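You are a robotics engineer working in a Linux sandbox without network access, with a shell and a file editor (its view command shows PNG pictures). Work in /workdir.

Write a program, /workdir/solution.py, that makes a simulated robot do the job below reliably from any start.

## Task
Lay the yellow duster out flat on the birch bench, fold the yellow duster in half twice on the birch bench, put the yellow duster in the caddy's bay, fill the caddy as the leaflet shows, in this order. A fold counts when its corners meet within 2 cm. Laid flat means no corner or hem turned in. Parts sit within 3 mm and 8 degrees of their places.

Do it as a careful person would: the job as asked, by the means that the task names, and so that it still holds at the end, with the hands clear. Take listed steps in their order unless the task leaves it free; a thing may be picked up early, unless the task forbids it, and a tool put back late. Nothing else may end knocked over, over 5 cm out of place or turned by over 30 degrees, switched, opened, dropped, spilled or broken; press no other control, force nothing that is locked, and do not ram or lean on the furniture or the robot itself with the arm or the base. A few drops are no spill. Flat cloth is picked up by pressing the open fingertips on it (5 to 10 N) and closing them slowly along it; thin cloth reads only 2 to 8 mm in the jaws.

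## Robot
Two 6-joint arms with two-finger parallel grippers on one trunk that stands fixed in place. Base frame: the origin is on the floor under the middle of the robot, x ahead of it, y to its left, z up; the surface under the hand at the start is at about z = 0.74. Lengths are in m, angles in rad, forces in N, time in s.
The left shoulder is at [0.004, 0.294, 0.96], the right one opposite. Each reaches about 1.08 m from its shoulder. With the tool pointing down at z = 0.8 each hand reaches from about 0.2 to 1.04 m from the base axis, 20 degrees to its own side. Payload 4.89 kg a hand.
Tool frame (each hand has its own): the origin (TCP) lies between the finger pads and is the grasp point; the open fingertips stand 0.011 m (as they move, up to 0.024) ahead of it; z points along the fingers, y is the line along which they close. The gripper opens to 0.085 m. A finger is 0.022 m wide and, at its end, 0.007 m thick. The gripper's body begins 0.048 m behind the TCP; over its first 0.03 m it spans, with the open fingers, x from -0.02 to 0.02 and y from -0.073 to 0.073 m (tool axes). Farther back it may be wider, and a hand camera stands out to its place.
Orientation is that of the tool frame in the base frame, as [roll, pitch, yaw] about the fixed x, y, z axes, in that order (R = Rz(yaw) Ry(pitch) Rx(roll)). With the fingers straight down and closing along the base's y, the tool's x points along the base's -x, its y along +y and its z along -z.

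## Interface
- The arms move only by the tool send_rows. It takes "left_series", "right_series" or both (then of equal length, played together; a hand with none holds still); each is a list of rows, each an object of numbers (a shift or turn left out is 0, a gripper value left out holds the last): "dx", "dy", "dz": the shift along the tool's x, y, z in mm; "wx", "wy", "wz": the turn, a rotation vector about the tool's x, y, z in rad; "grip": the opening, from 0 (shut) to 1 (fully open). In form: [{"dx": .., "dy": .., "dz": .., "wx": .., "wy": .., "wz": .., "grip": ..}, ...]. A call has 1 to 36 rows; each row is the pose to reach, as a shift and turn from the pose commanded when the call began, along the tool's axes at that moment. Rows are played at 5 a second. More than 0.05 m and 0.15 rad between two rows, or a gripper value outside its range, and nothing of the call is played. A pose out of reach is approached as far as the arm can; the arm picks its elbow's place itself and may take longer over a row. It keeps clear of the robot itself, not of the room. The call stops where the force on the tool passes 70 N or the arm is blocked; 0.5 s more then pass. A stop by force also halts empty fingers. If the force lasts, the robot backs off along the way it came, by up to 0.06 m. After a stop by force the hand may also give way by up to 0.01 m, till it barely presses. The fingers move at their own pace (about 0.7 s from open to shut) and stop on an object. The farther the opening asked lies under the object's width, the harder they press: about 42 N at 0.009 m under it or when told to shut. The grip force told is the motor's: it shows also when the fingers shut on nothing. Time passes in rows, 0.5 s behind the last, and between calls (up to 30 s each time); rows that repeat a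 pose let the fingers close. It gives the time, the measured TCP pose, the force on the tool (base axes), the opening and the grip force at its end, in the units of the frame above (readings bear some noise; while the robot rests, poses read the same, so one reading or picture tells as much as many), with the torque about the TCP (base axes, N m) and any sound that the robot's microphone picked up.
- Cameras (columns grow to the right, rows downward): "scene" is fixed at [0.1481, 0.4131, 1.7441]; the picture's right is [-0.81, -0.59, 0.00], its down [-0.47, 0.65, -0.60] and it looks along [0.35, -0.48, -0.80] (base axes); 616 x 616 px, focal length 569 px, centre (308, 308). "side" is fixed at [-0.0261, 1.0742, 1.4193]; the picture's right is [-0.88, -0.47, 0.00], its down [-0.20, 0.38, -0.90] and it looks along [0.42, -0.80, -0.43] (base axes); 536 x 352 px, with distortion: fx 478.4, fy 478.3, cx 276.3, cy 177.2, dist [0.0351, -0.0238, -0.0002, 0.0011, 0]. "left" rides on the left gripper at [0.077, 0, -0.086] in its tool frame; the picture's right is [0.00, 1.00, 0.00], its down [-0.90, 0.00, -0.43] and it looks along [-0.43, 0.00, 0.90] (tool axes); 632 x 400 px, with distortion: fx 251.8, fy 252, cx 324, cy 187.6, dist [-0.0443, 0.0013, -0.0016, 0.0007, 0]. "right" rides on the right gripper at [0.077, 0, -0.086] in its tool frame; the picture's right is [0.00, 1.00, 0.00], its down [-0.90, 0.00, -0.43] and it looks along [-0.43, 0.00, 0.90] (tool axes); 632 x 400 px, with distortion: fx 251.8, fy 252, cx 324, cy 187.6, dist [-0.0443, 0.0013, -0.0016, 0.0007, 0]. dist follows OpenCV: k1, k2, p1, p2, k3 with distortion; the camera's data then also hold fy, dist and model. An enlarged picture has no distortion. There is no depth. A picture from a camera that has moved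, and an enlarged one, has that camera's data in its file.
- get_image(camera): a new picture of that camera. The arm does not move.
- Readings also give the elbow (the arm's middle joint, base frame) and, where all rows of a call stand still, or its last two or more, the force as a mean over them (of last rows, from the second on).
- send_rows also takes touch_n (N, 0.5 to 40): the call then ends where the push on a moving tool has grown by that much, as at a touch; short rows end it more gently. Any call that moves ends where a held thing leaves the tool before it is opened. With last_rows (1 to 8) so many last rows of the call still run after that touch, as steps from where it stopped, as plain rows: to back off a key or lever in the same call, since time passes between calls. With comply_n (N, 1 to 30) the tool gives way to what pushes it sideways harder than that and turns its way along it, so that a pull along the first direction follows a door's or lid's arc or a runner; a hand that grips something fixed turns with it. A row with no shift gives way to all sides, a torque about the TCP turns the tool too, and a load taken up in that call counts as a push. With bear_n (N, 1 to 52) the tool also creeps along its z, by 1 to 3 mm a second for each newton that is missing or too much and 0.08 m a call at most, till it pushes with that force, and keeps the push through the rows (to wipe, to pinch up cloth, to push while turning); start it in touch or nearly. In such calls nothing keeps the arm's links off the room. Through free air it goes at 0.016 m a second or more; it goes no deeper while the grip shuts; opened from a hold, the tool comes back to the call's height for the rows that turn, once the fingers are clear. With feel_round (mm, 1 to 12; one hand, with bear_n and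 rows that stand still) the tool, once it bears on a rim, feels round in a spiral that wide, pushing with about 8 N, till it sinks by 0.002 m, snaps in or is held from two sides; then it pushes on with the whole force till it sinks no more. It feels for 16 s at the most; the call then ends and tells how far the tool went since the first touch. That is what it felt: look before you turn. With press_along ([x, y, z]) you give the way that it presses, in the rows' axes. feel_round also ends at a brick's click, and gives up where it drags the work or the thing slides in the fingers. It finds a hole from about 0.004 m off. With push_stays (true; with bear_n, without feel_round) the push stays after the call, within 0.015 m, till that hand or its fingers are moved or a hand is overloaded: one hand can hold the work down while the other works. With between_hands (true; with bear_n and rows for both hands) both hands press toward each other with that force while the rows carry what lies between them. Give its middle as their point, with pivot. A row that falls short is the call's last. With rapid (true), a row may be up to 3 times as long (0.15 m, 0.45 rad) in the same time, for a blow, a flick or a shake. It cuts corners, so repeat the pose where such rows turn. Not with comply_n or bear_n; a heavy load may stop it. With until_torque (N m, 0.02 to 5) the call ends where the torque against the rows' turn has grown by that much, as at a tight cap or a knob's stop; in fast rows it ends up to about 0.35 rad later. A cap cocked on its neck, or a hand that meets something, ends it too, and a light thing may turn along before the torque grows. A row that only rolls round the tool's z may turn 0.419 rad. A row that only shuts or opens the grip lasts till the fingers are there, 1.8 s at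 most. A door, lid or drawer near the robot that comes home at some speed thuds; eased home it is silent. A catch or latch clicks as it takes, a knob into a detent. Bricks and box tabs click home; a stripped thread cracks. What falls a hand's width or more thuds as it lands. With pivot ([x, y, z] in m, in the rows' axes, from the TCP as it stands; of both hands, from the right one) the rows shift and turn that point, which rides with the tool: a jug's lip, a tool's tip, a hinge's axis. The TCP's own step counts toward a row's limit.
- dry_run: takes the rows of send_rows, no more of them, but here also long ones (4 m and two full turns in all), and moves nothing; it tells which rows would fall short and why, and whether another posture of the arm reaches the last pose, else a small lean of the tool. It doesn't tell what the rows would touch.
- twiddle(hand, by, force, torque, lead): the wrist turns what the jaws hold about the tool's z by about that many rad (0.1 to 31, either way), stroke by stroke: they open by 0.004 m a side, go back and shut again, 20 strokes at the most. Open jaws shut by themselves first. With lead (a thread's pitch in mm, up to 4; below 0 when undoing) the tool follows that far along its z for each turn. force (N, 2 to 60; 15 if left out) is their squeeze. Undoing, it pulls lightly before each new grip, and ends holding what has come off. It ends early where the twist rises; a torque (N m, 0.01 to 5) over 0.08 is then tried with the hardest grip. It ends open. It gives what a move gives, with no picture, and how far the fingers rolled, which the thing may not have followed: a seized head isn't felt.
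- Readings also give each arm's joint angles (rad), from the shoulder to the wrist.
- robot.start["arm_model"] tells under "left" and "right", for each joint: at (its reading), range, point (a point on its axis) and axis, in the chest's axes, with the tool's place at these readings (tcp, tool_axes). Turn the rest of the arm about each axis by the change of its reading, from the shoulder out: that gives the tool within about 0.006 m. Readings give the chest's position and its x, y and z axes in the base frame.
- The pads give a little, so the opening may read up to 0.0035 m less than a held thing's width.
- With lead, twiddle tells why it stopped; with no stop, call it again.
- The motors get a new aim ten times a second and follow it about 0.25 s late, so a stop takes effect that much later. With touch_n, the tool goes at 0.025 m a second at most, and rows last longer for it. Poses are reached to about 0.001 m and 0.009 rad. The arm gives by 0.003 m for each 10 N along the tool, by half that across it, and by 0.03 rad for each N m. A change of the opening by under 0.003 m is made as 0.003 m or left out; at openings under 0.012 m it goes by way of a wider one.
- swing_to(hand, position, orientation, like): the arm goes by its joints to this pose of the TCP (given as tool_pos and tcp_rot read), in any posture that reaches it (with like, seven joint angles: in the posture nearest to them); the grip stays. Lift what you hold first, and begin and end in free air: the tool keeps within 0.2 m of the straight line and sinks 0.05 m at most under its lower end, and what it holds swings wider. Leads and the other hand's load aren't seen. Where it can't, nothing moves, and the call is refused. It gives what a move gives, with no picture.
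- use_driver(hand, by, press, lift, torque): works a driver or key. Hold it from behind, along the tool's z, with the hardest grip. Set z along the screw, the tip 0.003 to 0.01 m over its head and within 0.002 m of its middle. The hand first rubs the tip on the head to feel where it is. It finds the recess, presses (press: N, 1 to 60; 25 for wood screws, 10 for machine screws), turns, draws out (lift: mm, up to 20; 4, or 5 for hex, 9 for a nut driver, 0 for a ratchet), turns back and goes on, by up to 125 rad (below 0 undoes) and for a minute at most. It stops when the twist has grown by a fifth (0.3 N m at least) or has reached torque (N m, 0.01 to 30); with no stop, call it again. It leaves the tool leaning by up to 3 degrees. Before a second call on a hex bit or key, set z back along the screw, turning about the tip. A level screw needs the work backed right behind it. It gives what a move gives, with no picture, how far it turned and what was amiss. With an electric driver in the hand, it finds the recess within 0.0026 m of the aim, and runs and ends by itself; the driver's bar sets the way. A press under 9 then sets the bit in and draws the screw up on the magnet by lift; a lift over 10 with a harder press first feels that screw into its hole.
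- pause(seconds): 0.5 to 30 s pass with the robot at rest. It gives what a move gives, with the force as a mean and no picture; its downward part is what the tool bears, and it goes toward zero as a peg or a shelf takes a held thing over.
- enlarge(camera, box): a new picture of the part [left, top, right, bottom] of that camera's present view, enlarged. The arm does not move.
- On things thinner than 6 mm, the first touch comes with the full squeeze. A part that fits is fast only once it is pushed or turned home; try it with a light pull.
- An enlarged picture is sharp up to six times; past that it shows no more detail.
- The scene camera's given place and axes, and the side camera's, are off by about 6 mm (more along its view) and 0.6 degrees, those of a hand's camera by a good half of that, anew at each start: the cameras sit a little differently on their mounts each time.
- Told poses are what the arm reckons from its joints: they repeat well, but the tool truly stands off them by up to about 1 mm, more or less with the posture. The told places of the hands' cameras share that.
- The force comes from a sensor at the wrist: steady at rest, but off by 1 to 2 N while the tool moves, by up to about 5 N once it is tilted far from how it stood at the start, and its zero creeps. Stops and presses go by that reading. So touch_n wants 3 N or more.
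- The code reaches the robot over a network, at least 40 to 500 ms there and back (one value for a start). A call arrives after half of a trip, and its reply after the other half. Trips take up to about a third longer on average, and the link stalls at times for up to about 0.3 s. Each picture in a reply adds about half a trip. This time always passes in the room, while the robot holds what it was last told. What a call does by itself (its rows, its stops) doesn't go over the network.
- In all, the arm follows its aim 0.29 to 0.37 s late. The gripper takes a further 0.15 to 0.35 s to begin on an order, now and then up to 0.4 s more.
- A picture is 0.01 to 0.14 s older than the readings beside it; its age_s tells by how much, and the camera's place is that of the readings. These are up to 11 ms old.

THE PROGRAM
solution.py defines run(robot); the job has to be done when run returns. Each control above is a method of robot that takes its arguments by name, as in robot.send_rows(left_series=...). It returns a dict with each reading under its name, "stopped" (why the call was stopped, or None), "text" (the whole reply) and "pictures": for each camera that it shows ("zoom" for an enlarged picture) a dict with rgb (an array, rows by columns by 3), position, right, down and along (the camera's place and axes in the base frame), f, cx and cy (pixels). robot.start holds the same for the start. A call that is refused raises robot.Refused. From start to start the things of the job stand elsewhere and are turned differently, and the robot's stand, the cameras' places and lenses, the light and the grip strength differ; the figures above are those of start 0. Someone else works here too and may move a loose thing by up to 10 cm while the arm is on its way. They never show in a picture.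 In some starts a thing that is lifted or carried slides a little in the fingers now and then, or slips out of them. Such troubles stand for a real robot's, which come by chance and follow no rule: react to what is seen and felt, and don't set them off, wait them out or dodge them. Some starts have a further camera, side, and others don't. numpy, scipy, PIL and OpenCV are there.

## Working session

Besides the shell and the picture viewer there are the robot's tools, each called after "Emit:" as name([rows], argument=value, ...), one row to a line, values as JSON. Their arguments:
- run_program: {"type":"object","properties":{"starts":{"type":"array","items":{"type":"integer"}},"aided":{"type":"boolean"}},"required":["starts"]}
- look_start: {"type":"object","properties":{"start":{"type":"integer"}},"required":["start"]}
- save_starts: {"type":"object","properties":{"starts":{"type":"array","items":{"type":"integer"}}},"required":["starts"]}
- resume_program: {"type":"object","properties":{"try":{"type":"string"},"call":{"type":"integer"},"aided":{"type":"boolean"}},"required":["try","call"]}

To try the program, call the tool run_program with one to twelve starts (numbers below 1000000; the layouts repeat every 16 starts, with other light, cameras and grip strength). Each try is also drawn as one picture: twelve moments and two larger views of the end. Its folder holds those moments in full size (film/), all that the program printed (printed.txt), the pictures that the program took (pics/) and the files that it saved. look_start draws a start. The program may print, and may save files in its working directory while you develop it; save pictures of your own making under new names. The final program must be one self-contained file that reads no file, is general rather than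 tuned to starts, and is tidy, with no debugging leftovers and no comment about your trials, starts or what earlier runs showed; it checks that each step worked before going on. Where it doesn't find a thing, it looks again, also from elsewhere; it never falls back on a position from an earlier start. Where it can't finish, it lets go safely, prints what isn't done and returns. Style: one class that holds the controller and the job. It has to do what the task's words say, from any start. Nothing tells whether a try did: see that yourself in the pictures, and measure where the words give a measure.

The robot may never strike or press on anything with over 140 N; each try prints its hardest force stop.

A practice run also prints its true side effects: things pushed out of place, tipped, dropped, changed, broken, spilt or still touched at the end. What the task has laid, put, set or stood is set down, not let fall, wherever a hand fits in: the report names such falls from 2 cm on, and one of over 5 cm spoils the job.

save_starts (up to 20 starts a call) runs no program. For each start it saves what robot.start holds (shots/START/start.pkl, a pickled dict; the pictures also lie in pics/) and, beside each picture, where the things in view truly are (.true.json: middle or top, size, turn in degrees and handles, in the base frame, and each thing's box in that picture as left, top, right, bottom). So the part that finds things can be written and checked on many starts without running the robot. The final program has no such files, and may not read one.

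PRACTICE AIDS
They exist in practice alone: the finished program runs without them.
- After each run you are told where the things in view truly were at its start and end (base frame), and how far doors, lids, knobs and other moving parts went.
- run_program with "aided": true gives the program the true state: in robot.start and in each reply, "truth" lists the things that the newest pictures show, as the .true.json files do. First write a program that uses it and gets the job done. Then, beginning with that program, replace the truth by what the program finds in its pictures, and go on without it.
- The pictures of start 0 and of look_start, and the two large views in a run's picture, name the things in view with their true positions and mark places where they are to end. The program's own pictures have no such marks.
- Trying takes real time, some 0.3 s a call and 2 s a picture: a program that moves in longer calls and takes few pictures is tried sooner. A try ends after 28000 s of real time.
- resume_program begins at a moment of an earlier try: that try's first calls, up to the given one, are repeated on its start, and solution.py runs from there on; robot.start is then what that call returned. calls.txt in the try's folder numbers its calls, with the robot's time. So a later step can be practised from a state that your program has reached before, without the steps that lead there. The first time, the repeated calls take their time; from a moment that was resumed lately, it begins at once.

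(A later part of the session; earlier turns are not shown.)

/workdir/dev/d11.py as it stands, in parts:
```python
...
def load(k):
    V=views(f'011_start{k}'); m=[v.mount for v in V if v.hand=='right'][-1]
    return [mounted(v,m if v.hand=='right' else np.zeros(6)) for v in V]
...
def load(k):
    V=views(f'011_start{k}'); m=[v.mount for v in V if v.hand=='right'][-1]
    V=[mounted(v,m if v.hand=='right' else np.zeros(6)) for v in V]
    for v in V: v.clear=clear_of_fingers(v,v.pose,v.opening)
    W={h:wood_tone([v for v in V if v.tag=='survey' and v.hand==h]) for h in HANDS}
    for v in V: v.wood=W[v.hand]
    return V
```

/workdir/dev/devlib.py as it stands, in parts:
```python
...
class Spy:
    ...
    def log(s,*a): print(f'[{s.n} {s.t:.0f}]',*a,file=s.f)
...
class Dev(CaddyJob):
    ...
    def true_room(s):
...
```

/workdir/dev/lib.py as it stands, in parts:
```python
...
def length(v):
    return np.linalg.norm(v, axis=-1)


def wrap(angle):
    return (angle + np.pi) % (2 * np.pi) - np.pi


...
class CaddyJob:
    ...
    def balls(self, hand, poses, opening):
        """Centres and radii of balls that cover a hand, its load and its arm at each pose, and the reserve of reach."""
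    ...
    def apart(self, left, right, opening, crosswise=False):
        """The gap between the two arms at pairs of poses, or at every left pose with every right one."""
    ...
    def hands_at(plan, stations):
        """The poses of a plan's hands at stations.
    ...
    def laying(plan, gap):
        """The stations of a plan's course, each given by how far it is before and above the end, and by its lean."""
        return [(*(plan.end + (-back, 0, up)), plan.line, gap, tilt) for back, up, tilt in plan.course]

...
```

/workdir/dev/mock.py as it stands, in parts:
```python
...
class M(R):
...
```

```bash
cd /workdir/dev; cat src/55_room.py; sed -n 236,248p src/60_cloth.py | head -0; grep -n "def see_duster" -A26 src/60_cloth.py
```

```text
    # ------------------------------------------------------------ keeping clear

    def balls(self, hand, poses, opening):
        """Centres and radii of balls that cover a hand, its load and its arm at each pose, and the reserve of reach."""
        poses, own = np.atleast_2d(poses), hand_balls(opening)
        if self.load and hand == "right":
            kind = self.load.part.kind
            heights = np.arange(0.6 * kind.radius, kind.height, 0.008)[:, None]
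            own = np.vstack([own, np.hstack([self.load.foot + heights * self.load.axis, 0 * heights + kind.radius])])
        centres, radii, within = arm_balls(self.shoulder[hand], poses)
        placed = poses[:, None, :3] + own[:, :3] @ axes_of(poses).transpose(0, 2, 1)
        big = own[:, 3] > 0.015
        folded = (length(np.hstack([placed[:, big], centres[:, -8:]])[:, :, None] - centres[:, None, :8])
                  - np.concatenate([own[big, 3], radii[-8:]])[:, None] - radii[:8])
        radii = radii + ([0.015] * 34 + [0.004] * 3)           # the arm's housings have corners that the balls miss
        return np.hstack([placed, centres]), np.concatenate([own[:, 3], radii]), np.minimum(within, folded.min((1, 2)) - 0.022)

    def room_gap(self, points, but=None):
        """How far points are from the walls, the shelf and the things on the bench, but for one part."""
        x, y, z = np.moveaxis(points - at_height(self.corner, BENCH), -1, 0)
        gaps = [y, BENCH_SIZE[0] - x, np.maximum(SHELF[0] - x, SHELF[1] - z)]
        gaps += [hull_gap(points, hull.equations) for hull in self.blocks.values()]
        if self.caddy is not None:
            gaps.append(np.maximum(box_gap(points, at_height(self.caddy, BENCH), self.caddy[2], [*CADDY_HALF, CADDY_TOP - BENCH]),
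                                   -box_gap(points, on_caddy(self.caddy, BAY_MIDDLE, BENCH), self.caddy[2], [*BAY_HALF, 1])))
        if self.board is not None:
            gaps.append(box_gap(points, at_height(self.board, BENCH), self.board[2], [*BOARD_HALF, BOARD_TOP - BENCH]))
            gaps.append(box_gap(points, on_caddy(self.board, HOLDER[0], BOARD_TOP), self.board[2], HOLDER[1]))
        gaps += [cylinder_gap(points, part.foot, part.axis, part.kind.height, max(part.kind.radius, 0.009))
                 for part in self.parts if part.foot is not None and part is not but]
        return np.min(gaps, 0)

    def gaps(self, hand, poses, opening, but=None):
        """For each pose and each ball of the hand and arm, its gap to the room; below zero where out of reach."""
        centres, radii, within = self.balls(hand, poses, opening)
        gaps = self.room_gap(centres, but)
        x, y, z = np.moveaxis(centres - at_height(self.corner, BENCH), -1, 0)
        gaps = np.where(radii > 0.01, np.minimum(gaps, np.maximum(z, np.minimum(y - BENCH_SIZE[1], FREE_END - x))), gaps) - radii
        return np.where(within[:, None] > 0, gaps, within[:, None] - 0.1)

    def clearance(self, hand, poses, opening, but=None):
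        return self.gaps(hand, poses, opening, but).min(1)

    def apart(self, left, right, opening, crosswise=False):
        """The gap between the two arms at pairs of poses, or at every left pose with every right one."""
        (a, a_radii, _), (b, b_radii, _) = self.balls("left", left, opening), self.balls("right", right, opening)
        in_a, in_b = ((radii > 0.007) | (np.arange(len(radii)) % 7 == 0) for radii in (a_radii, b_radii))
        a, b, both = a[:, in_a], b[:, in_b], a_radii[in_a, None] + b_radii[in_b]

        def gaps(one, other):
            squares = np.sum(one ** 2, -1)[..., None] + np.sum(other ** 2, -1)[..., None, :]
            return (np.sqrt(np.abs(squares - 2 * one @ np.swapaxes(other, -1, -2))) - both).min((-1, -2))

        return np.array([gaps(one, b) for one in a]) if crosswise else gaps(a, b)

    def leeway(self, rows, opening, but=None):
        """For each row, the least gap to the room and between the arms; a hand without rows stands still."""
        left, right = (rows.get(hand, self.aim[hand]) for hand in HANDS)
        return np.min([self.apart(left, right, opening),
                       *(self.clearance(hand, poses, opening, but) for hand, poses in rows.items())], 0)

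    def legs_to(self, goals, opening, margin=0.014):
        """The stops (up, across, down) of the lowest clear way from where the hands are to their goals."""
        ends = {hand: self.unwound(hand, [self.aim[hand], goal]) for hand, goal in goals.items()}
        lowest = min(poses[:, 2].min() for poses in ends.values())
        at_ends = self.leeway(ends, opening) - 0.002
        detours = itertools.product([0, *np.arange(lowest + 0.02, 1.0, 0.02), 1.03, 1.12], (0, -0.08, 0.08, -0.16, 0.2))
        ways = []
        for height, aside in sorted(detours, key=lambda detour: max(detour[0], lowest) + 2 * abs(detour[1])):
            stops = {}
            for hand, (first, last) in ends.items():
                middle = raised((first + last) / 2, aside, np.array([-0.5, np.sign(self.shoulder[hand][1]), 0]))
                stops[hand] = np.array([first, middle, last, last])
                stops[hand][:3, 2] = np.maximum(stops[hand][:3, 2], height)
            rows = self.rows_through(stops, 0.06)
            run = np.cumsum(np.max([length(np.diff(poses[:, :4], axis=0, prepend=poses[:1, :4]) * (1, 1, 1, 0.05))
                                    for poses in rows.values()], 0))
            needed = np.minimum(margin, np.minimum(at_ends[0] + 0.08 * run, at_ends[1] + 0.08 * (run[-1] - run)))
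            gaps = self.leeway(rows, opening)
            ways.append((np.min(gaps - needed), gaps.min(), stops))
            if ways[-1][0] >= 0:
                break
        spare, gap, stops = max(ways, key=lambda tried: tried[0])
        if spare < 0 and gap < min(0.002, *at_ends):
            raise RuntimeError("there is no clear way for the arm")
        return [{hand: poses[leg] for hand, poses in stops.items()} for leg in ([0], [1, 2], [3])]

    def reaches(self, rows):
        """Whether the robot finds that the hands can go from where they are through these poses."""
        text = self.robot.dry_run(**self.series(rows))["text"]  # dev
        if "fall short" in text: self.log('DRY', text[:200])  # dev
        return "fall short" not in text  # dev
        return "fall short" not in self.robot.dry_run(**self.series(rows))["text"]

    def within_reach(self, ways, opening):
        """Whether the robot, too, finds that the hands can get to the beginning of these ways and go along them."""
        try:
            legs = self.legs_to({hand: raised(poses[0], 0.02) for hand, poses in ways.items()}, opening)
        except RuntimeError:
            return False
        return self.reaches({hand: np.vstack([*(leg[hand] for leg in legs), poses]) for hand, poses in ways.items()})

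    def travel(self, goals, grip=None):
        """Bring hands to their goals through free air, by a detour where the straight way isn't clear."""
        rows, starts = {hand: [] for hand in goals}, self.aim
        for leg in self.legs_to(goals, max(map(self.width, goals)) if grip is None else grip):
            for hand, poses in self.rows_through(leg, 0.24, starts).items():
                rows[hand] += [*poses, poses[-1]]
            starts = {hand: poses[-1] for hand, poses in leg.items()}
        stopped = self.play(rows, None if grip is None else [grip] * len(rows[hand]))
        if not stopped and self.off_by(goals) > 0.004:
            self.log('OFF', self.off_by(goals))  # dev
            self.aim.update({hand: self.measured(hand) for hand in goals})
            stopped = self.move(goals, 0.06)
        if stopped or self.off_by(goals) > 0.01:
            raise RuntimeError(f"the arm didn't get to its goal: {stopped or 'out of reach'}")

    def parked(self, hand):
        return pose_of((0.38, 0.36 * np.sign(self.shoulder[hand][1]), 1.04))

    def face(self, hand, target, distance, slant=(0.0, 0.0), yaw=0.0):
        """Bring a hand's camera before a target, as nearly from this side as there is room; the other hand gives way."""
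        other = HANDS[hand == "left"]
        if length(self.aim[other][:3] - self.parked(other)[:3]) > 0.02:
            self.travel({other: self.parked(other)})
        shifts = plan_grid((-0.6, -0.6), (0.61, 0.61), 0.1).reshape(-1, 2)
        for shift in shifts[np.argsort(length(shifts))]:
            goal = {hand: self.viewpoint(target, distance, yaw, slant + shift)}
            if self.leeway(goal, OPEN).min() > 0.025:
                return self.travel(goal, OPEN if self.opening[hand] else None)
        raise RuntimeError("the camera can't be brought into place")

    def look_round(self, hand, target, half, distance, slants):
        """Enlarged views of a box round the target, along each of these slants."""
        views = []
        for slant in slants:
            self.face(hand, target, distance, np.array(slant))
            views.append(self.look(hand, box_round(target, half)))
        return views

    # ------------------------------------------------------------ the survey

    def survey(self):
        """Look over the bench from high up, and find the things on it and the errors of the hands' cameras."""
        views = {hand: [] for hand in HANDS}
        for x, sides, slant in ((0.46, (0.5, -0.36), 0.0), (0.76, (0.42, -0.2), 0.4)):
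            self.move({hand: self.viewpoint(at_height((x, y), BENCH), 0.55, 0, (slant, 0)) for hand, y in zip(HANDS, sides)})
            for hand in HANDS:
                views[hand].append(self.look(hand))
        self.move({"left": self.viewpoint(at_height((0.5, 0.06), BENCH), 0.52, 0), "right": self.parked("right")})
        views["left"].append(self.look("left"))
        for hand in HANDS:
            self.wood[hand] = wood_tone(views[hand])
            for view in views[hand]:
                view.wood = self.wood[hand]
        self.map_room(views)
        self.find_caddy("left")
        for hand in HANDS:
            self.calibrate(hand)
        self.map_room(views)
        self.duster = self.corner + (0.22, 0.9)

    def map_room(self, views):
        views = [mounted(view, self.mount[hand]) for hand in HANDS for view in views[hand]]
        self.corner = find_corner(views)
        hulls = {"leaflet": find_leaflet(views, self.corner), "shirt": find_shirt(views, self.corner)}
        self.blocks = {name: hull for name, hull in hulls.items() if hull}

    def find_caddy(self, hand):
        """Search the bench for the caddy, beginning where it was last seen."""
        places = [self.corner + (0.22, y) for y in (0.68, 0.45, 0.9)]
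        for near in places if self.caddy is None else [self.caddy[:2], *places]:
            for slant in ((0, 0), (0.2, -0.3)):
                view, = self.look_round(hand, at_height(near, CADDY_TOP), (0.22, 0.24, 0), 0.48, [slant])
                caddy, count = search_caddy(view, near - 0.26, near + 0.26)
                if count > 3.5:
                    return self.put_caddy(caddy)
        raise RuntimeError("the caddy isn't to be seen")

    def put_caddy(self, caddy):
        """Note the caddy's pose, and with it those of the parts in it."""
        self.caddy = caddy
        for part in self.parts:
            if part.seated:
                part.foot, part.axis = on_caddy(caddy, part.socket, SOCKET_FLOOR), UP

    def sight_caddy(self, view, tolerance=0.0006):
        """The view with the numbers and pixel places of the caddy's dots in it, or None if it shows too few."""
        caddy = self.caddy
        for _ in range(2):
            numbers, pixels = sight_dots(view, caddy)
            if len(numbers) >= 3:
                caddy, _, miss = fit_caddy([(view, numbers, pixels)], caddy)
                if miss < tolerance:
                    self.put_caddy(caddy)
                    return view, numbers, pixels
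            middle = on_caddy(self.caddy, DOT_PLACES.mean(0))[:2]
            caddy = search_caddy(view, middle - 0.17, middle + 0.17)[0]
        return None

    def calibrate(self, hand):
        """Find how the hand's camera sits on its mount, from views of the caddy's dots with the hand turned."""
        side = np.sign(self.shoulder[hand][1])
        for _ in range(3):
            sightings = []
            for yaw, slant in ((0, (0, 0)), (1.5, (0.2, -0.2 * side)), (-1.5, (0.2, -0.2 * side))):
                middle = on_caddy(self.caddy, DOT_PLACES.mean(0))
                self.face(hand, middle, 0.27, np.array(slant), yaw - 0.4 * side)
                sightings.append(self.sight_caddy(self.look(hand, box_round(middle, (0.11, 0.11, 0))), 0.003))
            if all(sightings):
                caddy, mount, miss = fit_caddy(sightings, self.caddy, self.mount[hand])
                self.log('cal', hand, caddy, mount, miss, [len(s[1]) for s in sightings])  # dev
                if miss < 0.0005:
                    self.mount[hand] = mount
                    return self.put_caddy(caddy)
            self.find_caddy(hand)
        raise RuntimeError("the caddy can't be measured")
208:    def see_duster(self):
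209-        """Find the duster, look at it from four sides and trace it; the caddy is sighted on the way."""
210-        for near in (self.duster, *(self.corner + offset for offset in ((0.22, 0.9), (0.22, 0.45), (0.45, 0.9)))):
211-            self.face("left", at_height(near, BENCH), 0.46)
212-            grid = plan_grid(near - 0.32, near + 0.32, 0.002)
213-            cells = grid[largest_patch(ndimage.binary_closing(duster_cover(self.look("left"), grid, BENCH) > 0.4, iterations=2))]
214-            if len(cells) > 1500:
215-                break
216-        else:
217-            raise RuntimeError("the duster isn't to be seen")
218-        if near[1] < self.caddy[1] + 0.4:
219-            self.sight_caddy(self.look("left", box_round(on_caddy(self.caddy, DOT_PLACES.mean(0)), (0.15, 0.15, 0))))
220-        low, high = cells.min(0) - 0.015, cells.max(0) + 0.015
221-        self.duster = (low + high) / 2
222-        floor = BAY_FLOOR if self.in_bay(self.duster) else BENCH
223-        half = (high - low) / 2
224-        views = self.look_round("left", at_height(self.duster, floor + 0.01), (*half, 0.01), np.clip(2.7 * half.max(), 0.3, 0.43),
225-                                0.27 * way(np.radians([0, 90, 180, 270])))
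226-        return trace_duster(views, plan_grid(low - 0.01, high + 0.01, 0.001), floor)
227-
228-    def in_bay(self, places):
229-        offsets = turned(places - on_caddy(self.caddy, BAY_MIDDLE)[:2], -self.caddy[2])
230-        return np.all(np.abs(offsets) < np.add(BAY_HALF, 0.003))
231-
232-    def flat_gap(self, places):
233-        """How far places on the bench are from the things on it."""
234-        points = at_height(places, BENCH + 0.003)
```

```bash
cd /workdir/dev; cat t61.py | head -60; grep -n "def hand_balls" -B1 -A50 src/10_geom.py; sed -n 170,186p ../runs/054_start148/log.txt | cut -c1-250; grep -n "^59[3-9] \|^60[0-4] " ../runs/054_start148/calls.txt; grep -h "stretch" ../runs/054_start*/log.txt | awk '{printf "%.0f>%.0f ", $4*1000, $6*1000}'; grep -l "other arm" ../runs/0[45]*/log.txt
```

```text
from mock import *
import traceback
from multiprocessing import Pool
def F(mid,yaw,a,b,share=None,skew=0,gap=.003,tuck=None):
    d=fake(mid,yaw,a,b); d.share=share or a*b/DUSTER**2; s=length(d.corners-np.roll(d.corners,1,0)).reshape(2,2).T
    d.sides=s[np.argsort(s.sum(1))]; d.gap=gap; d.skew=skew
    if tuck is not None: n=len(d.outline)//4; d.curled[tuck*n:(tuck+1)*n]=1; d.thickness=.002+.006*d.curled
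    return d
class J(Dev):
    def see_duster(s):
        d=s.script.pop(0); d=d() if callable(d) else d; s.duster=d.corners.mean(0); s.face('left',at_height(d.corners.mean(0),BENCH),.4); return d
    def shape_log(s,d,steps): s.log('SHAPE',steps); return not s.script
    def look(s,*a): return None
    def sight_caddy(s,v): return True
    def note(s,**k): pass
    def corners_log(s,n): pass
def one(k):
    j=J(M(k)); L=[]; j.log=lambda *a:L.append(a); j.V=dict(peek=1,turn=.4*(k%2),high=.05*(k//2%2))
    try: j.true_room()
    except Exception as e: return (k,'no truth',e)
    j.move({h:j.parked(h) for h in HANDS}); o=j.corner+(0,1.31); mid=np.array([j.corner[0]+.162,j.lane(.3,.295)])
    here=lambda **k:(lambda:F(j.duster,0,.275,.275,**k))
    j.script=[F(mid+(.05,0),.5,.2,.26,.55,gap=.05),F(mid-(0,.015),0,.275,.245,tuck=2),F(mid-(0,.015),0,.275,.245,tuck=2),F(mid+(0,.015),0,.275,.245,tuck=0),here(),here(skew=.01),here(),
      F(np.array([j.corner[0]+.118,j.lane(.2,.295)]),0.03,.137,.275),F(o+(.115,.034-.1375-.008),0,.137,.259),F(o+(.115,.012-.1375-.002),0,.137,.271),
      F(o+(.105,.024-.1375-.004),0.13,.137,.267),F(o+(.105,-.175),0,.137,.14),F(o+(.105,.03-.069-.006),0,.137,.125),F(on_caddy(j.caddy,BAY_MIDDLE)[:2],j.caddy[2],.137,.14)]
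    t=time.time()
    try:
        r=j.do_duster(); j.stand_clear()
        f=lambda a:(('%s%s'%(a[-1],np.round(np.array(a[1])*1000)) if len(a)==3 else 'E%.2f,c%.1f'%(a[7][0]-j.corner[0],a[2]) if a[-1]=='E' else a[-1]) if a[0]=='plan' else str(a[1]) if a[0]=='SHAPE' else 't%d'%min(a[2],1) if a[0]=='tug' else str(a))
        return '%d %d lane %.2f '%(k,r,mid[1]-j.corner[1])+' '.join(f(a) for a in L if a[0] in('SHAPE','plan','TROUBLE','tug'))+' t%.0f cpu %.0f'%(j.robot.t,time.time()-t)
    except Exception: return k,traceback.format_exc()[-900:]
if __name__=='__main__':
    for r in Pool(2).imap(one,list(map(int,sys.argv[1:]))): print(r)
92-
93:def hand_balls(opening):
94-    """Balls (x, y, z, radius in the tool frame) that cover the gripper and its camera."""
95-    half, tip = opening / 2, tip_reach(opening)
96-    balls = [(0, 0, -0.092, 0.040), (0, 0, -0.125, 0.042), (0.05, 0, -0.112, 0.018), (-0.04, 0, -0.108, 0.018)]
97-    balls += [(0.082 + dx, dy, -0.098 + dx * 0.48, 0.019) for dx in (-0.011, 0.011) for dy in (-0.011, 0.011)]
98-    for side in (-1, 1):
99-        balls += [(x, side * (half + 0.0037), tip - z, 0.0037)
100-                  for x in (-0.0075, 0, 0.0075) for z in (0.0037, 0.010, 0.017, 0.025, 0.033)]
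101-        balls += [(x, side * (half + y), tip - z, r) for x in (-0.007, 0.007)
102-                  for y, z, r in ((0.006, 0.030, 0.006), (0.009, 0.039, 0.008), (0.018, 0.048, 0.009),
103-                                  (0.024, 0.058, 0.008))]
104-        balls += [(0, side * (0.045 + half * 0.35), -0.062, 0.016), (0, side * (0.012 + half / 2), -0.058, 0.02)]
105-    return np.array(balls)
106-
107-
108-def arm_balls(shoulder, poses):
109-    """Balls that cover the arm at each pose, their radii, and how far each pose is within reach.
110-
111-    The arm is solved in the posture that it starts in, with the elbow up.
112-    """
113-    side = np.sign(shoulder[1])
114-    axes = axes_of(poses)
115-    along = axes[:, :, 2]
116-    wrist = poses[:, :3] - 0.242 * along
117-    span = length(wrist[:, :2] - shoulder[:2])
118-    pan = heading(wrist[:, :2] - shoulder[:2]) + side * np.arcsin(np.minimum(0.134 / span, 1))
119-    ahead = at_height(way(pan), 0.0)
120-    inward = -side * np.cross(UP, ahead)
121-    link = unit(np.cross(along, -side * inward))
122-    knuckle = wrist - 0.1 * link
123-    out, up = np.sum((knuckle - shoulder) * ahead, 1), knuckle[:, 2] - shoulder[2]
124-    reach = np.hypot(out, up)
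125-    rise = np.arctan2(up, out) + np.arccos(np.clip((0.425 ** 2 + reach ** 2 - 0.392 ** 2) / (0.85 * reach), -1, 1))
126-    elbow = shoulder + 0.425 * (np.cos(rise)[:, None] * ahead + np.sin(rise)[:, None] * UP)
127-    forearm_end = knuckle - 0.134 * inward
128-    roll = np.arctan2(np.sum(np.cross(link, axes[:, :, 0]) * along, 1), -np.sum(link * axes[:, :, 0], 1))
129-    within = np.min([0.806 - reach, reach - 0.162 + 0.65 * np.minimum(up, 0), out - 0.07, span - 0.19,
130-                     knuckle[:, 0] - 0.11, (2.98 - np.abs(roll)) * 0.1], 0)
131-    capsules = [(shoulder + 0.04 * inward, shoulder + 0.16 * inward, 0.062, 3),
132-                (shoulder + 0.138 * inward, elbow + 0.138 * inward, 0.052, 8),
133-                (elbow + 0.15 * inward, elbow + 0.02 * inward, 0.06, 3),
134-                (elbow + 0.007 * inward, forearm_end + 0.007 * inward, 0.041, 10),
135-                (forearm_end - 0.013 * inward, knuckle, 0.046, 5),
136-                (knuckle - 0.02 * link, wrist, 0.042, 4),
137-                (wrist - 0.02 * along, wrist + 0.09 * along, 0.043, 4)]
138-    centres = np.stack([a + (b - a) * t for a, b, _, n in capsules for t in np.linspace(0, 1, n)], 1)
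139-    return centres, np.array([r for _, _, r, n in capsules for _ in range(n)]), within
140-
141-
142-def box_gap(points, centre, yaw, half):
143-    """Distance of points from a box that is turned about the vertical."""
[577 1342] SHAPE it25 stage 0 area 0.807 sides [227 241 266 252] gap 15 skew -11 h90 9 TRUE open 0.81 half 252 quarter 342 top 24 cz 17 bay 0
[578 1342] plan [-0.0234  0.1075] D
[593 1370] WALL 3852 3852 83 3852
[593 1370] SHAPE it26 stage 0 area 0.830 sides [226 261 267 254] gap 17 skew 9 h90 9 TRUE open 0.82 half 256 quarter 343 top 21 cz 17 bay 0
[593 1370] hem 0.442 [[0.658, 0.517], [0.416, 0.521]] None
[593 1370] hem 0.384 [[0.658, 0.517], [0.456, 0.523]] None
[593 1370] hem 0.361 [[0.658, 0.517], [0.4, 0.495]] None
[593 1370] hem 0.347 [[0.658, 0.517], [0.504, 0.525]] None
[594 1370] hem 0.34 [[0.623, 0.519], [0.416, 0.521]] 3.968279561103478
[594 1370] plan cost 3.968279561103478 splay {'left': 0, 'right': 0.25} first -2.9938874800621784 [0.6663 0.306  0.746 ] course 0 E
[598 1390] pinched [0.0015, 0.0015] [0.0015, 0.0015] None ['left', 'right']
[600 1396] stretch 0.09175778052284098 0.21175778052284092 0.08260453739582563
[602 1398]    ! send_rows ['stopped in row 6 (left hand): the force on the tool passed its limit at 79 N (the readings are from after the stop) (hand on the other arm); the commanded pose is now the']
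[603 1400]    ! send_rows ['stopped in row 7 (left hand): the force on the tool passed its limit at 84 N (the readings are from after the stop) (hand on the other arm); the commanded pose is now the']
[603 1400] TROUBLE the arms were stopped: stopped in row 7 (left hand): the force on the tool passed its limit at 84 N (the readings are from after the stop) (hand on the other arm); the commanded pose is now the measured one
[621 1442] WALL 4022 4022 88 4022
[621 1442] SHAPE it27 stage 0 area 0.406 sides [183 143 203 187] gap 19 skew -63 h90 33 TRUE open 0.40 half 115 quarter 185 top 48 cz 2 bay 0
593:593 1369.7 s enlarge
594:594 1374.4 s dry_run
595:595 1381.1 s send_rows
596:596 1382.9 s send_rows
597:597 1387.4 s send_rows
598:598 1389.6 s send_rows
599:599 1395.0 s send_rows
600:600 1396.3 s send_rows
601:601 1396.5 s dry_run
602:602 1398.3 s send_rows
603:603 1400.2 s send_rows
604:604 1401.7 s send_rows
156>264 189>194 182>188 177>195 97>217 141>191 120>180 97>105 169>188 85>101 159>171 177>187 166>192 92>83 159>169 120>179 122>139 82>101 170>186 139>167 168>200 131>162 123>143 139>154 82>90 163>199 175>185 73>62 186>214 162>183 82>133 82>81 80>82 148>183 143>159 170>197 137>187 169>189 179>188 178>180 109>139 138>164 103>149 106>166 111>119 171>188 85>109 176>183 103>131 91>104 130>210 132>265 156>183 120>155 154>175 80>73 99>129 127>184 90>113 164>250 221>287 207>247 183>236 119>174 171>198 138>155 169>184 144>169 135>155 163>171 94>104 153>171 70>130 80>88 148>177 173>182 162>175 139>155 84>116 150>170 105>214 135>145 164>176 174>204 101>125 169>179 159>219 143>163 138>148 85>115 172>192 157>163 137>147 139>169 105>125 149>183 85>135 155>175 168>178 166>186 105>131 100>198 98>115 155>181 128>141 119>153 168>183 169>184 167>185 169>198 130>179 170>198 130>145 161>171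 ../runs/045_start112/log.txt
../runs/045_start113/log.txt
../runs/045_start115/log.txt
../runs/045_start116/log.txt
../runs/045_start120/log.txt
../runs/045_start123/log.txt
../runs/050_start130/log.txt
../runs/053_start139/log.txt
../runs/053_start144/log.txt
../runs/053_start146/log.txt
../runs/054_start148/log.txt
../runs/054_start150/log.txt
../runs/054_start160/log.txt
```

```bash
cd /workdir/runs; grep -H "other arm" 05[034]*/log.txt | grep -v DRY | cut -c1-230; grep -H -B3 -A3 "stretch 0.0[0-9]* [0-9.]* 0.0[0-8]" 05[34]*/log.txt | grep -v "WALL\| hem " | cut -c1-210; cat /workdir/dev/mock.py | head -50
```

```text
050_start130/log.txt:[111 249]    ! dry_run ["left hand would fall short: row 12, 13 (row 12: the arm would meet the robot's body; short by 0.162 m and 0.0 rad; another posture of the arm reaches the last pose)", 'right hand would
053_start139/log.txt:[227 545]    ! dry_run ["left hand would fall short: row 12 (row 12: the arm would meet the robot's body; short by 0.18 m and 0.0 rad; another posture of the arm reaches the last pose)", 'right hand would fall
053_start139/log.txt:[228 545]    ! dry_run ["left hand would fall short: row 12 (row 12: the arm would meet the robot's body; short by 0.18 m and 0.0 rad; another posture of the arm reaches the last pose)", 'right hand would fall
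053_start139/log.txt:[229 545]    ! dry_run ["left hand would fall short: row 12 (row 12: the arm would meet the robot's body; short by 0.18 m and 0.0 rad; another posture of the arm reaches the last pose)", 'right hand would fall
053_start139/log.txt:[230 545]    ! dry_run ["left hand would fall short: row 12 (row 12: the arm would meet the robot's body; short by 0.18 m and 0.0 rad; another posture of the arm reaches the last pose)", 'right hand would fall
053_start139/log.txt:[231 545]    ! dry_run ["left hand would fall short: row 12 (row 12: the arm would meet the robot's body; short by 0.18 m and 0.0 rad; another posture of the arm reaches the last pose)", 'right hand would fall
053_start139/log.txt:[232 545]    ! dry_run ["left hand would fall short: row 11 (row 11: the arm would meet the robot's body; short by 0.18 m and 0.0 rad; another posture of the arm reaches the last pose)", 'right hand would fall
053_start144/log.txt:[50 112]    ! send_rows ['right hand out of reach, approached as far as the arm can: row 8 (row 8: the arm would meet the other arm; short by 0.018 m and 0.0 rad)']
053_start144/log.txt:[50 112] TROUBLE the arms were stopped: hand out of reach, approached as far as the arm can: row 8 (row 8: the arm would meet the other arm; short by 0.018 m and 0.0 rad)
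053_start144/log.txt:[69 158]    ! dry_run ['right hand would fall short: row 9 (row 9: the arm would meet the other arm; short by 0.159 m and 0.0 rad; another posture of the arm reaches the last pose)']
053_start144/log.txt:[70 158]    ! dry_run ['right hand would fall short: row 9 (row 9: the arm would meet the other arm; short by 0.159 m and 0.0 rad; another posture of the arm reaches the last pose)']
053_start144/log.txt:[71 158]    ! dry_run ['left hand would fall short: row 8 (row 8: the arm would meet the other arm; short by 0.1 m and 0.0 rad; another posture of the arm reaches the last pose)', 'right hand would fall short:
053_start144/log.txt:[72 158]    ! dry_run ['right hand would fall short: row 9 (row 9: the arm would meet the other arm; short by 0.158 m and 0.0 rad; another posture of the arm reaches the last pose)']
053_start144/log.txt:[73 158]    ! dry_run ['right hand would fall short: row 9 (row 9: the arm would meet the other arm; short by 0.165 m and 0.0 rad; another posture of the arm reaches the last pose)']
053_start144/log.txt:[74 158]    ! dry_run ['right hand would fall short: row 9 (row 9: the arm would meet the other arm; short by 0.165 m and 0.0 rad; another posture of the arm reaches the last pose)']
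053_start144/log.txt:[75 158]    ! dry_run ['left hand would fall short: row 9 (row 9: the arm would meet the other arm; short by 0.137 m and 0.0 rad; another posture of the arm reaches the last pose)', 'right hand would fall shor
053_start144/log.txt:[76 158]    ! dry_run ['left hand would fall short: row 9 (row 9: the arm would meet the other arm; short by 0.137 m and 0.0 rad; another posture of the arm reaches the last pose)', 'right hand would fall shor
053_start144/log.txt:[77 158]    ! dry_run ['left hand would fall short: row 9 (row 9: the arm would meet the other arm; short by 0.137 m and 0.0 rad; another posture of the arm reaches the last pose)', 'right hand would fall shor
053_start144/log.txt:[78 158]    ! dry_run ['left hand would fall short: row 9 (row 9: the arm would meet the other arm; short by 0.137 m and 0.0 rad; another posture of the arm reaches the last pose)', 'right hand would fall shor
053_start144/log.txt:[79 158]    ! dry_run ['left hand would fall short: row 9 (row 9: the arm would meet the other arm; short by 0.137 m and 0.0 rad; another posture of the arm reaches the last pose)', 'right hand would fall shor
053_start144/log.txt:[80 158]    ! dry_run ['left hand would fall short: row 9 (row 9: the arm would meet the other arm; short by 0.137 m and 0.0 rad; another posture of the arm reaches the last pose)', 'right hand would fall shor
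053_start146/log.txt:[120 290]    ! dry_run ['left hand would fall short: row 12, 13 (row 12: the arm would meet the other arm; short by 0.196 m and 0.0 rad; another posture of the arm reaches the last pose)', 'right hand would fa
053_start146/log.txt:[144 362]    ! dry_run ['left hand would fall short: row 12 (row 12: the arm would meet the other arm; short by 0.198 m and 0.0 rad; another posture of the arm reaches the last pose)', 'right hand would fall s
053_start146/log.txt:[145 362]    ! dry_run ['left hand would fall short: row 12 (row 12: the arm would meet the other arm; short by 0.198 m and 0.0 rad; another posture of the arm reaches the last pose)', 'right hand would fall s
053_start146/log.txt:[146 362]    ! dry_run ['left hand would fall short: row 12 (row 12: the arm would meet the other arm; short by 0.198 m and 0.0 rad; another posture of the arm reaches the last pose)', 'right hand would fall s
053_start146/log.txt:[147 362]    ! dry_run ['left hand would fall short: row 12 (row 12: the arm would meet the other arm; short by 0.198 m and 0.0 rad; another posture of the arm reaches the last pose)', 'right hand would fall s
053_start146/log.txt:[148 362]    ! dry_run ['left hand would fall short: row 12 (row 12: the arm would meet the other arm; short by 0.198 m and 0.0 rad; another posture of the arm reaches the last pose)', 'right hand would fall s
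053_start146/log.txt:[149 362]    ! dry_run ['left hand would fall short: row 12 (row 12: the arm would meet the other arm; short by 0.198 m and 0.0 rad; another posture of the arm reaches the last pose)', 'right hand would fall s
054_start148/log.txt:[602 1398]    ! send_rows ['stopped in row 6 (left hand): the force on the tool passed its limit at 79 N (the readings are from after the stop) (hand on the other arm); the commanded pose is now the']
054_start148/log.txt:[603 1400]    ! send_rows ['stopped in row 7 (left hand): the force on the tool passed its limit at 84 N (the readings are from after the stop) (hand on the other arm); the commanded pose is now the']
054_start148/log.txt:[603 1400] TROUBLE the arms were stopped: stopped in row 7 (left hand): the force on the tool passed its limit at 84 N (the readings are from after the stop) (hand on the other arm); the commanded pose is now 
054_start150/log.txt:[72 164]    ! dry_run ['right hand would fall short: row 12 (row 12: the arm would meet the other arm; short by 0.12 m and 0.0 rad; another posture of the arm reaches the last pose)']
054_start150/log.txt:[73 164]    ! dry_run ['right hand would fall short: row 13 (row 13: the arm would meet the other arm; short by 0.092 m and 0.0 rad; another posture of the arm reaches the last pose)']
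054_start150/log.txt:[74 164]    ! dry_run ['right hand would fall short: row 13 (row 13: the arm would meet the other arm; short by 0.092 m and 0.0 rad; another posture of the arm reaches the last pose)']
054_start150/log.txt:[75 164]    ! dry_run ['right hand would fall short: row 12 (row 12: the arm would meet the other arm; short by 0.12 m and 0.0 rad; another posture of the arm reaches the last pose)']
054_start150/log.txt:[76 164]    ! dry_run ['right hand would fall short: row 13 (row 13: the arm would meet the other arm; short by 0.092 m and 0.0 rad; another posture of the arm reaches the last pose)']
054_start150/log.txt:[77 164]    ! dry_run ['right hand would fall short: row 12 (row 12: the arm would meet the other arm; short by 0.12 m and 0.0 rad; another posture of the arm reaches the last pose)']
054_start150/log.txt:[126 310]    ! dry_run ['right hand would fall short: row 12 (row 12: the arm would meet the other arm; short by 0.11 m and 0.0 rad; another posture of the arm reaches the last pose)']
054_start150/log.txt:[410 998]    ! send_rows ['right hand out of reach, approached as far as the arm can: row 3 (row 3: the arm would meet the other arm; short by 0.004 m and 0.0 rad)']
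054_start160/log.txt:[145 350]    ! dry_run ['right hand would fall short: row 3 (row 3: the arm would meet the other arm; short by 0.104 m and 0.0 rad; another posture of the arm reaches the last pose)']
054_start160/log.txt:[207 501]    ! dry_run ['right hand would fall short: row 12 (row 12: the arm would meet the other arm; short by 0.109 m and 0.0 rad; another posture of the arm reaches the last pose)']
054_start160/log.txt:[208 501]    ! dry_run ['right hand would fall short: row 12 (row 12: the arm would meet the other arm; short by 0.109 m and 0.0 rad; another posture of the arm reaches the last pose)']
054_start160/log.txt:[209 501]    ! dry_run ['right hand would fall short: row 12 (row 12: the arm would meet the other arm; short by 0.097 m and 0.0 rad; another posture of the arm reaches the last pose)']
054_start160/log.txt:[269 646]    ! dry_run ['left hand would fall short: row 11 (row 11: the arm would meet the other arm; short by 0.149 m and 0.0 rad; another posture of the arm reaches the last pose)', 'right hand would fall s
054_start160/log.txt:[270 646]    ! dry_run ['left hand would fall short: row 11 (row 11: the arm would meet the other arm; short by 0.149 m and 0.0 rad; another posture of the arm reaches the last pose)', 'right hand would fall s
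054_start160/log.txt:[479 1199]    ! dry_run ['right hand would fall short: row 3 (row 3: the arm would meet the other arm; short by 0.104 m and 0.0 rad; another posture of the arm reaches the last pose)']
054_start160/log.txt:[573 1425]    ! dry_run ['right hand would fall short: row 11 (row 11: the arm would meet the other arm; short by 0.095 m and 0.0 rad; another posture of the arm reaches the last pose)']
054_start160/log.txt:[574 1425]    ! dry_run ['right hand would fall short: row 11 (row 11: the arm would meet the other arm; short by 0.095 m and 0.0 rad; another posture of the arm reaches the last pose)']
054_start160/log.txt:[575 1425]    ! dry_run ['right hand would fall short: row 11 (row 11: the arm would meet the other arm; short by 0.095 m and 0.0 rad; another posture of the arm reaches the last pose)']
054_start160/log.txt:[576 1425]    ! dry_run ['right hand would fall short: row 11 (row 11: the arm would meet the other arm; short by 0.095 m and 0.0 rad; another posture of the arm reaches the last pose)']
054_start160/log.txt:[577 1425]    ! dry_run ['right hand would fall short: row 11 (row 11: the arm would meet the other arm; short by 0.095 m and 0.0 rad; another posture of the arm reaches the last pose)']
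054_start160/log.txt:[578 1425]    ! dry_run ['right hand would fall short: row 11 (row 11: the arm would meet the other arm; short by 0.095 m and 0.0 rad; another posture of the arm reaches the last pose)']
054_start160/log.txt:[579 1425]    ! dry_run ['right hand would fall short: row 11 (row 11: the arm would meet the other arm; short by 0.105 m and 0.0 rad; another posture of the arm reaches the last pose)']
054_start160/log.txt:[580 1425]    ! dry_run ['right hand would fall short: row 11 (row 11: the arm would meet the other arm; short by 0.105 m and 0.0 rad; another posture of the arm reaches the last pose)']
054_start160/log.txt:[581 1425]    ! dry_run ['right hand would fall short: row 11 (row 11: the arm would meet the other arm; short by 0.105 m and 0.0 rad; another posture of the arm reaches the last pose)']
054_start160/log.txt:[582 1425]    ! dry_run ['right hand would fall short: row 11 (row 11: the arm would meet the other arm; short by 0.105 m and 0.0 rad; another posture of the arm reaches the last pose)']
054_start160/log.txt:[583 1425]    ! dry_run ['right hand would fall short: row 11 (row 11: the arm would meet the other arm; short by 0.105 m and 0.0 rad; another posture of the arm reaches the last pose)']
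054_start160/log.txt:[584 1425]    ! dry_run ['right hand would fall short: row 11 (row 11: the arm would meet the other arm; short by 0.105 m and 0.0 rad; another posture of the arm reaches the last pose)']
054_start160/log.txt:[585 1425]    ! dry_run ['left hand would fall short: row 11 (row 11: the arm would meet the other arm; short by 0.134 m and 0.0 rad; another posture of the arm reaches the last pose)', 'right hand would fall 
054_start160/log.txt:[586 1425]    ! dry_run ['left hand would fall short: row 11 (row 11: the arm would meet the other arm; short by 0.134 m and 0.0 rad; another posture of the arm reaches the last pose)', 'right hand would fall 
054_start160/log.txt:[587 1425]    ! dry_run ['left hand would fall short: row 11 (row 11: the arm would meet the other arm; short by 0.127 m and 0.0 rad; another posture of the arm reaches the last pose)', 'right hand would fall 
054_start160/log.txt:[588 1425]    ! dry_run ['left hand would fall short: row 11 (row 11: the arm would meet the other arm; short by 0.134 m and 0.0 rad; another posture of the arm reaches the last pose)', 'right hand would fall 
054_start160/log.txt:[589 1425]    ! dry_run ['left hand would fall short: row 12 (row 12: the arm would meet the other arm; short by 0.134 m and 0.0 rad; another posture of the arm reaches the last pose)', 'right hand would fall 
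054_start160/log.txt:[590 1425]    ! dry_run ['left hand would fall short: row 12 (row 12: the arm would meet the other arm; short by 0.134 m and 0.0 rad; another posture of the arm reaches the last pose)', 'right hand would fall 
053_start137/log.txt-[200 440] plan cost 2.180286265568806 splay {'left': 0, 'right': 0.7} first 0.13911156750128753 [0.679 0.281 0.746] course 0 E
053_start137/log.txt-[204 464] pinched [0.0052, 0.0052] [0.0022, 0.0019] None ['left', 'right']
053_start137/log.txt:[206 470] stretch 0.07565977233122706 0.15565977233122702 0.061528645720899715
053_start137/log.txt-[222 503] SHAPE it9 stage 0 area 0.240 sides [113 149 148 134] gap 10 skew 3 h90 31 TRUE open 0.25 half 66 quarter 118 top 33 cz 8 bay 0
053_start137/log.txt-[223 503] plan cost 1.6736321692689844 splay {'left': 0, 'right': 0.7} first -0.41401520681621873 [0.6786 0.281  0.746 ] course 0 E
--
053_start141/log.txt-[100 230] plan cost 2.5261816368274506 splay {'left': 0, 'right': 0.7} first -3.0582073842229502 [0.6228 0.386  0.746 ] course 0 E
053_start141/log.txt-[104 265] pinched [0.0, 0.0016] [0.0, 0.0016] None ['left', 'right']
053_start141/log.txt-[110 284] pinched [0.0024] [0.0024] None ['left']
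053_start141/log.txt:[112 290] stretch 0.07684702647817021 0.0868470264781702 0.07393404594941128
053_start141/log.txt-[128 324] SHAPE it3 stage 0 area 0.684 sides [271 118 272 307] gap 10 skew -90 h90 16 TRUE open 0.69 half 270 quarter 376 top 20 cz 1 bay 0
053_start141/log.txt-[129 324] plan cost 1.0610004584910864 splay {'left': 0.5, 'right': 0.25} first 0.26747658797347007 [0.564 0.436 0.746] course 0 E
--
053_start145/log.txt-[185 459] plan cost 2.163548912012665 splay {'left': 0, 'right': 0.7} first 0.028919852609882987 [0.6783 0.273  0.746 ] course 0 E
053_start145/log.txt-[189 483] pinched [0.0065, 0.0048] [0.0027, 0.002] None ['left', 'right']
053_start145/log.txt:[191 490] stretch 0.07779564281289114 0.18779564281289107 0.06865686995738661
053_start145/log.txt-[207 530] SHAPE it8 stage 0 area 0.256 sides [134 142 137 145] gap 13 skew -6 h90 20 TRUE open 0.26 half 54 quarter 145 top 22 cz 9 bay 0
053_start145/log.txt-[208 530] plan cost 1.4375914639393041 splay {'left': 0, 'right': 0.7} first 0.045538321627114055 [0.68  0.273 0.746] course 0 E
--
053_start145/log.txt-[213 554] pinched [0.0044, 0.0077] [0.0003, 0.0041] None ['left', 'right']
053_start145/log.txt-[219 571] pinched [0.0003] [0.0003] None ['left']
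053_start145/log.txt-[225 589] pinched [0.002] [0.002] None ['left']
053_start145/log.txt:[227 597] stretch 0.07556246953669436 0.1855624695366943 0.08630748322255935
053_start145/log.txt-[243 637] SHAPE it9 stage 0 area 0.290 sides [148 138 168 151] gap 22 skew 23 h90 29 TRUE open 0.30 half 81 quarter 213 top 32 cz 7 bay 0
053_start145/log.txt-[243 637] RESULT 0
053_start145/log.txt-[248 649] inspect True pine 0.68 e-0.7,0.6,0.0 t90/90 [ 0.4242 -0.1991  0.752 ]
--
054_start148/log.txt-[594 1370] plan cost 3.968279561103478 splay {'left': 0, 'right': 0.25} first -2.9938874800621784 [0.6663 0.306  0.746 ] course 0 E
054_start148/log.txt-[598 1390] pinched [0.0015, 0.0015] [0.0015, 0.0015] None ['left', 'right']
054_start148/log.txt:[600 1396] stretch 0.09175778052284098 0.21175778052284092 0.08260453739582563
054_start148/log.txt-[602 1398]    ! send_rows ['stopped in row 6 (left hand): the force on the tool passed its limit at 79 N (the readings are from after the stop) (hand on the other arm); the commanded pose i
054_start148/log.txt-[603 1400]    ! send_rows ['stopped in row 7 (left hand): the force on the tool passed its limit at 84 N (the readings are from after the stop) (hand on the other arm); the commanded pose i
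054_start148/log.txt-[603 1400] TROUBLE the arms were stopped: stopped in row 7 (left hand): the force on the tool passed its limit at 84 N (the readings are from after the stop) (hand on the other arm); the co
--
054_start151/log.txt-[184 405] plan cost 4.508526886727286 splay {'left': 0, 'right': 0.7} first 2.986494317771033 [0.6179 0.308  0.746 ] course 0 E
054_start151/log.txt-[188 426] pinched [0.0016, 0.0019] [0.0016, 0.0019] None ['left', 'right']
054_start151/log.txt:[190 432] stretch 0.0819352432901625 0.20193524329016244 0.08988286354010955
054_start151/log.txt-[207 465] SHAPE it8 stage 0 area 0.517 sides [137 154 294 263] gap 20 skew 34 h90 15 TRUE open 0.53 half 128 quarter 298 top 27 cz 1 bay 0
--
054_start151/log.txt-[396 912]    ! send_rows ['stopped in row 6 (left hand): the held thing left the tool; the commanded pose is now the measured one']
054_start151/log.txt-[397 913] pinched [0.0051, 0.0083] [0.0, 0.0067] None ['left', 'right']
054_start151/log.txt-[403 937] pinched [0.0032, 0.008] [0.0029, 0.0077] None ['left', 'right']
054_start151/log.txt:[405 944] stretch 0.07337946226027273 0.20337946226027268 0.06158181718157831
054_start151/log.txt-[422 977] SHAPE it18 stage 0 area 0.520 sides [ 95 220 231 333] gap 41 skew 61 h90 15 TRUE open 0.53 half 160 quarter 334 top 23 cz 12 bay 0
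--
054_start151/log.txt-[531 1247] plan cost 6.413209184932414 splay {'left': 0, 'right': 0.5} first 2.0192686194732867 [0.6244 0.308  0.746 ] course 0 X
054_start151/log.txt-[535 1267] pinched [0.0019, 0.0024] [0.0019, 0.0024] None ['left', 'right']
054_start151/log.txt:[537 1272] stretch 0.08226015023733722 0.23226015023733715 0.0813802128674342
054_start151/log.txt-[554 1306] SHAPE it24 stage 0 area 0.371 sides [155 147 210 162] gap 23 skew 65 h90 21 TRUE open 0.38 half 151 quarter 197 top 37 cz 29 bay 0
054_start151/log.txt-[555 1306] plan cost 2.267279067655167 splay {'left': 0, 'right': 0.7} first -2.6117993121739573 [0.6172 0.308  0.746 ] course 0 E
054_start151/log.txt-[559 1328] pinched [0.0019, 0.0016] [0.0019, 0.0016] None ['left', 'right']
054_start151/log.txt:[561 1335] stretch 0.08007157524727908 0.20007157524727903 0.08155302536137304
054_start151/log.txt-[578 1368] SHAPE it25 stage 0 area 0.563 sides [225 134 273 214] gap 16 skew -15 h90 18 TRUE open 0.57 half 191 quarter 300 top 33 cz 2 bay 0
--
054_start156/log.txt-[327 801] plan cost 6.883177072451406 splay {'left': 0, 'right': 0.5} first 2.210508367981728 [0.6801 0.284  0.746 ] course 0 X
054_start156/log.txt-[331 824] pinched [0.0025, 0.0055] [0.0025, 0.0025] None ['left', 'right']
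054_start156/log.txt:[333 829] stretch 0.08010798549503113 0.1801079854950311 0.07311432280126798
054_start156/log.txt-[350 867] SHAPE it16 stage 0 area 0.221 sides [139  82 186 155] gap 22 skew -21 h90 36 TRUE open 0.24 half 62 quarter 76 top 38 cz 27 bay 0
--
054_start157/log.txt-[231 555] plan cost 6.933734349323293 splay {'left': 0, 'right': 0.7} first 1.5128473665834798 [0.6255 0.349  0.746 ] course 0 X
054_start157/log.txt-[235 579] pinched [0.0, 0.0043] [0.0, 0.0017] None ['left', 'right']
054_start157/log.txt-[241 600] pinched [0.0036] [0.0033] None ['left']
054_start157/log.txt:[243 606] stretch 0.08039302722541188 0.12039302722541186 0.08835551222479066
054_start157/log.txt-[260 643] SHAPE it10 stage 0 area 0.422 sides [161 112 253 245] gap 25 skew -11 h90 27 TRUE open 0.43 half 134 quarter 257 top 32 cz 32 bay 0
from t12 import *
class M(R):
    def __init__(s,k):
        super().__init__(k); s.state=dict(s.start); s.t=0; s.cmd={h:(np.array(s.start[h+'_tool_pos']),Rotation.from_euler('xyz',s.start[h+'_tcp_rot'])) for h in HANDS}
    def send_rows(s,**k):
        for h in HANDS:
            rows=k.get(h+'_series')
            if not rows: continue
            p,r=s.cmd[h]; lp,lr=p,r
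            for row in rows:
                q=p+r.apply([row['dx'],row['dy'],row['dz']])/1000; w=r*Rotation.from_rotvec([row['wx'],row['wy'],row['wz']])
                assert length(q-lp)<=.05 and (lr.inv()*w).magnitude()<=.15,('row too long',length(q-lp),(lr.inv()*w).magnitude())
                lp,lr=q,w
                if 'grip' in row: s.state[h+'_grip_width']=max(row['grip']*OPEN,.003)
            s.cmd[h]=lp,lr; s.state[h+'_tool_pos']=lp; s.state[h+'_tcp_rot']=lr.as_euler('xyz'); n=len(rows)
        s.t+=n*.2+.7
        return {**s.state,'stopped':None,'text':'time_s','time_s':s.t}
```

```bash
cd /workdir/dev; cat > t70.py <<'E'
from mock import *
import re,glob,pickle
def cases(run):
    d='/workdir/runs/'+run; L=open(d+'/log.txt').read().split('\n'); notes=sorted(glob.glob(d+'/note*.pkl')); k=-1
    for i,l in enumerate(L):
        m=re.search(r"plan cost \S+ splay (\{.*\}) first (\S+) \[(.*)\] course (\d) (\w)",l)
        if m:
            k+=1
            if m[5] in 'EX':
                for l2 in L[i+1:i+14]:
                    if 'SHAPE' in l2: break
                    if 'stretch' in l2:
                        g=[float(x) for x in l2.split()[-3:]]
                        yield l.split(']')[0],pickle.load(open(notes[k],'rb')),eval(m[1]),float(m[2]),np.array([float(x) for x in m[3].split()]),int(m[4]),g
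for d in sorted(glob.glob('/workdir/runs/054_*')):
    run=d.split('/')[-1]; n=int(run[-3:]); j=Dev(M(n%16)); j.log=lambda *a:0; j.true_room()
    for tag,note,splays,first,end,c,g in cases(run):
        if g[0]>.1: continue
        p=SimpleNamespace(pinches=note['pinches'],splays=splays,first=first,line=first+wrap(np.pi/2-first),end=end,gap=g[0])
        p.twists={h:q[3]-first for h,q in p.pinches.items()}; depth=end[0]-j.corner[0]; hang=depth-.025; lean=(.4,.7,.5,.2)[c]
        p.course=[(depth-.06,hang+.01,lean),(depth+.045,hang+.01,lean),(depth+.045,.055,lean),(depth-.05,.045,lean/2),(0,0,0)]
        W=j.hands_at(p,j.laying(p,p.gap)); gaps=j.apart(W['left'],W['right'],.012)
        (a,ar,_),(b,br,_)=j.balls('left',W['left'][1],.012),j.balls('right',W['right'][1],.012)
        G=length(a[0][:,None]-b[0])-ar[:,None]-br; i,k=np.unravel_index(G.argmin(),G.shape)
        print(run[-3:],tag,'gap %.0f>%.0f'%(g[0]*1000,g[2]*1000),list(splays.values()),np.round([wrap(x) for x in p.twists.values()],2),(gaps*1000).round(),i,k,len(ar))
E
timeout 200 python3 -u t70.py 2>&1 | tail -30
```

```text
148 [298 692 gap 97>217 [0, 0.25] [-1.67 -0.94] [11. 11. 11. 10. 10.] 31 56 95
148 [382 893 gap 97>105 [0, 0.5] [-1.45 -1.62] [19. 19. 19. 20. 20.] 31 56 95
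148 [446 1037 gap 85>101 [0.25, 0] [-2.06 -1.81] [9. 9. 9. 8. 8.] 31 56 95
148 [594 1370 gap 92>83 [0, 0.25] [-2.04 -2.15] [24. 24. 24. 25. 26.] 31 56 95
150 [102 235 gap 82>101 [0, 0.7] [ 1.21 -1.17] [30. 30. 30. 30. 29.] 56 56 95
151 [184 405 gap 82>90 [0, 0.7] [-1.55 -1.94] [24. 24. 24. 26. 27.] 31 56 95
151 [385 861 gap 73>62 [0, 0.7] [-1.56 -1.59] [13. 13. 13. 14. 15.] 31 56 95
151 [507 1188 gap 82>133 [0, 0.5] [ 2.07 -1.58] [16. 16. 16. 16. 16.] 56 56 95
151 [531 1247 gap 82>81 [0, 0.5] [-2.   -1.86] [19. 19. 19. 21. 22.] 31 56 95
151 [555 1306 gap 80>82 [0, 0.7] [-1.57 -1.65] [20. 20. 20. 21. 22.] 31 56 95
154 [42 94 gap 85>109 [0, 0.5] [-1.26  0.94] [10. 10. 10. 15. 18.] 31 31 95
155 [66 159 gap 91>104 [0, 0.5] [-1.55  1.96] [21. 21. 21. 21. 20.] 31 31 95
156 [327 801 gap 80>73 [0, 0.5] [-1.59 -1.19] [10. 10. 10. 10.  9.] 31 56 95
156 [351 867 gap 99>129 [0, 0.25] [-1.72 -0.92] [13. 13. 13. 13. 12.] 31 56 95
156 [406 1006 gap 90>113 [0, 0.25] [-1.69  0.6 ] [20. 20. 20. 21. 21.] 31 0 95
157 [42 86 gap 94>104 [0, 0.7] [-0.94 -1.84] [44. 44. 35. 46. 42.] 31 56 95
157 [207 480 gap 70>130 [0, 0.7] [-1.58  1.61] [11. 11. 11. 12. 12.] 31 31 95
157 [231 555 gap 80>88 [0, 0.7] [-1.78  1.72] [22. 22. 22. 23. 23.] 31 31 95
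157 [489 1215 gap 84>116 [0, 0.7] [-1.53 -1.63] [24. 24. 24. 25. 26.] 31 56 95
160 [114 260 gap 85>115 [0, 0.7] [-2.03  1.95] [33. 33. 33. 35. 34.] 31 31 95
160 [345 848 gap 85>135 [0, 0.7] [-1.62  1.59] [22. 22. 22. 25. 26.] 31 31 95
161 [42 88 gap 100>198 [0, 0.25] [-1.96  0.69] [34. 34. 34. 35. 35.] 31 0 95
161 [81 181 gap 98>115 [0, 0.5] [-1.57 -1.95] [23. 23. 23. 25. 26.] 31 56 95
```

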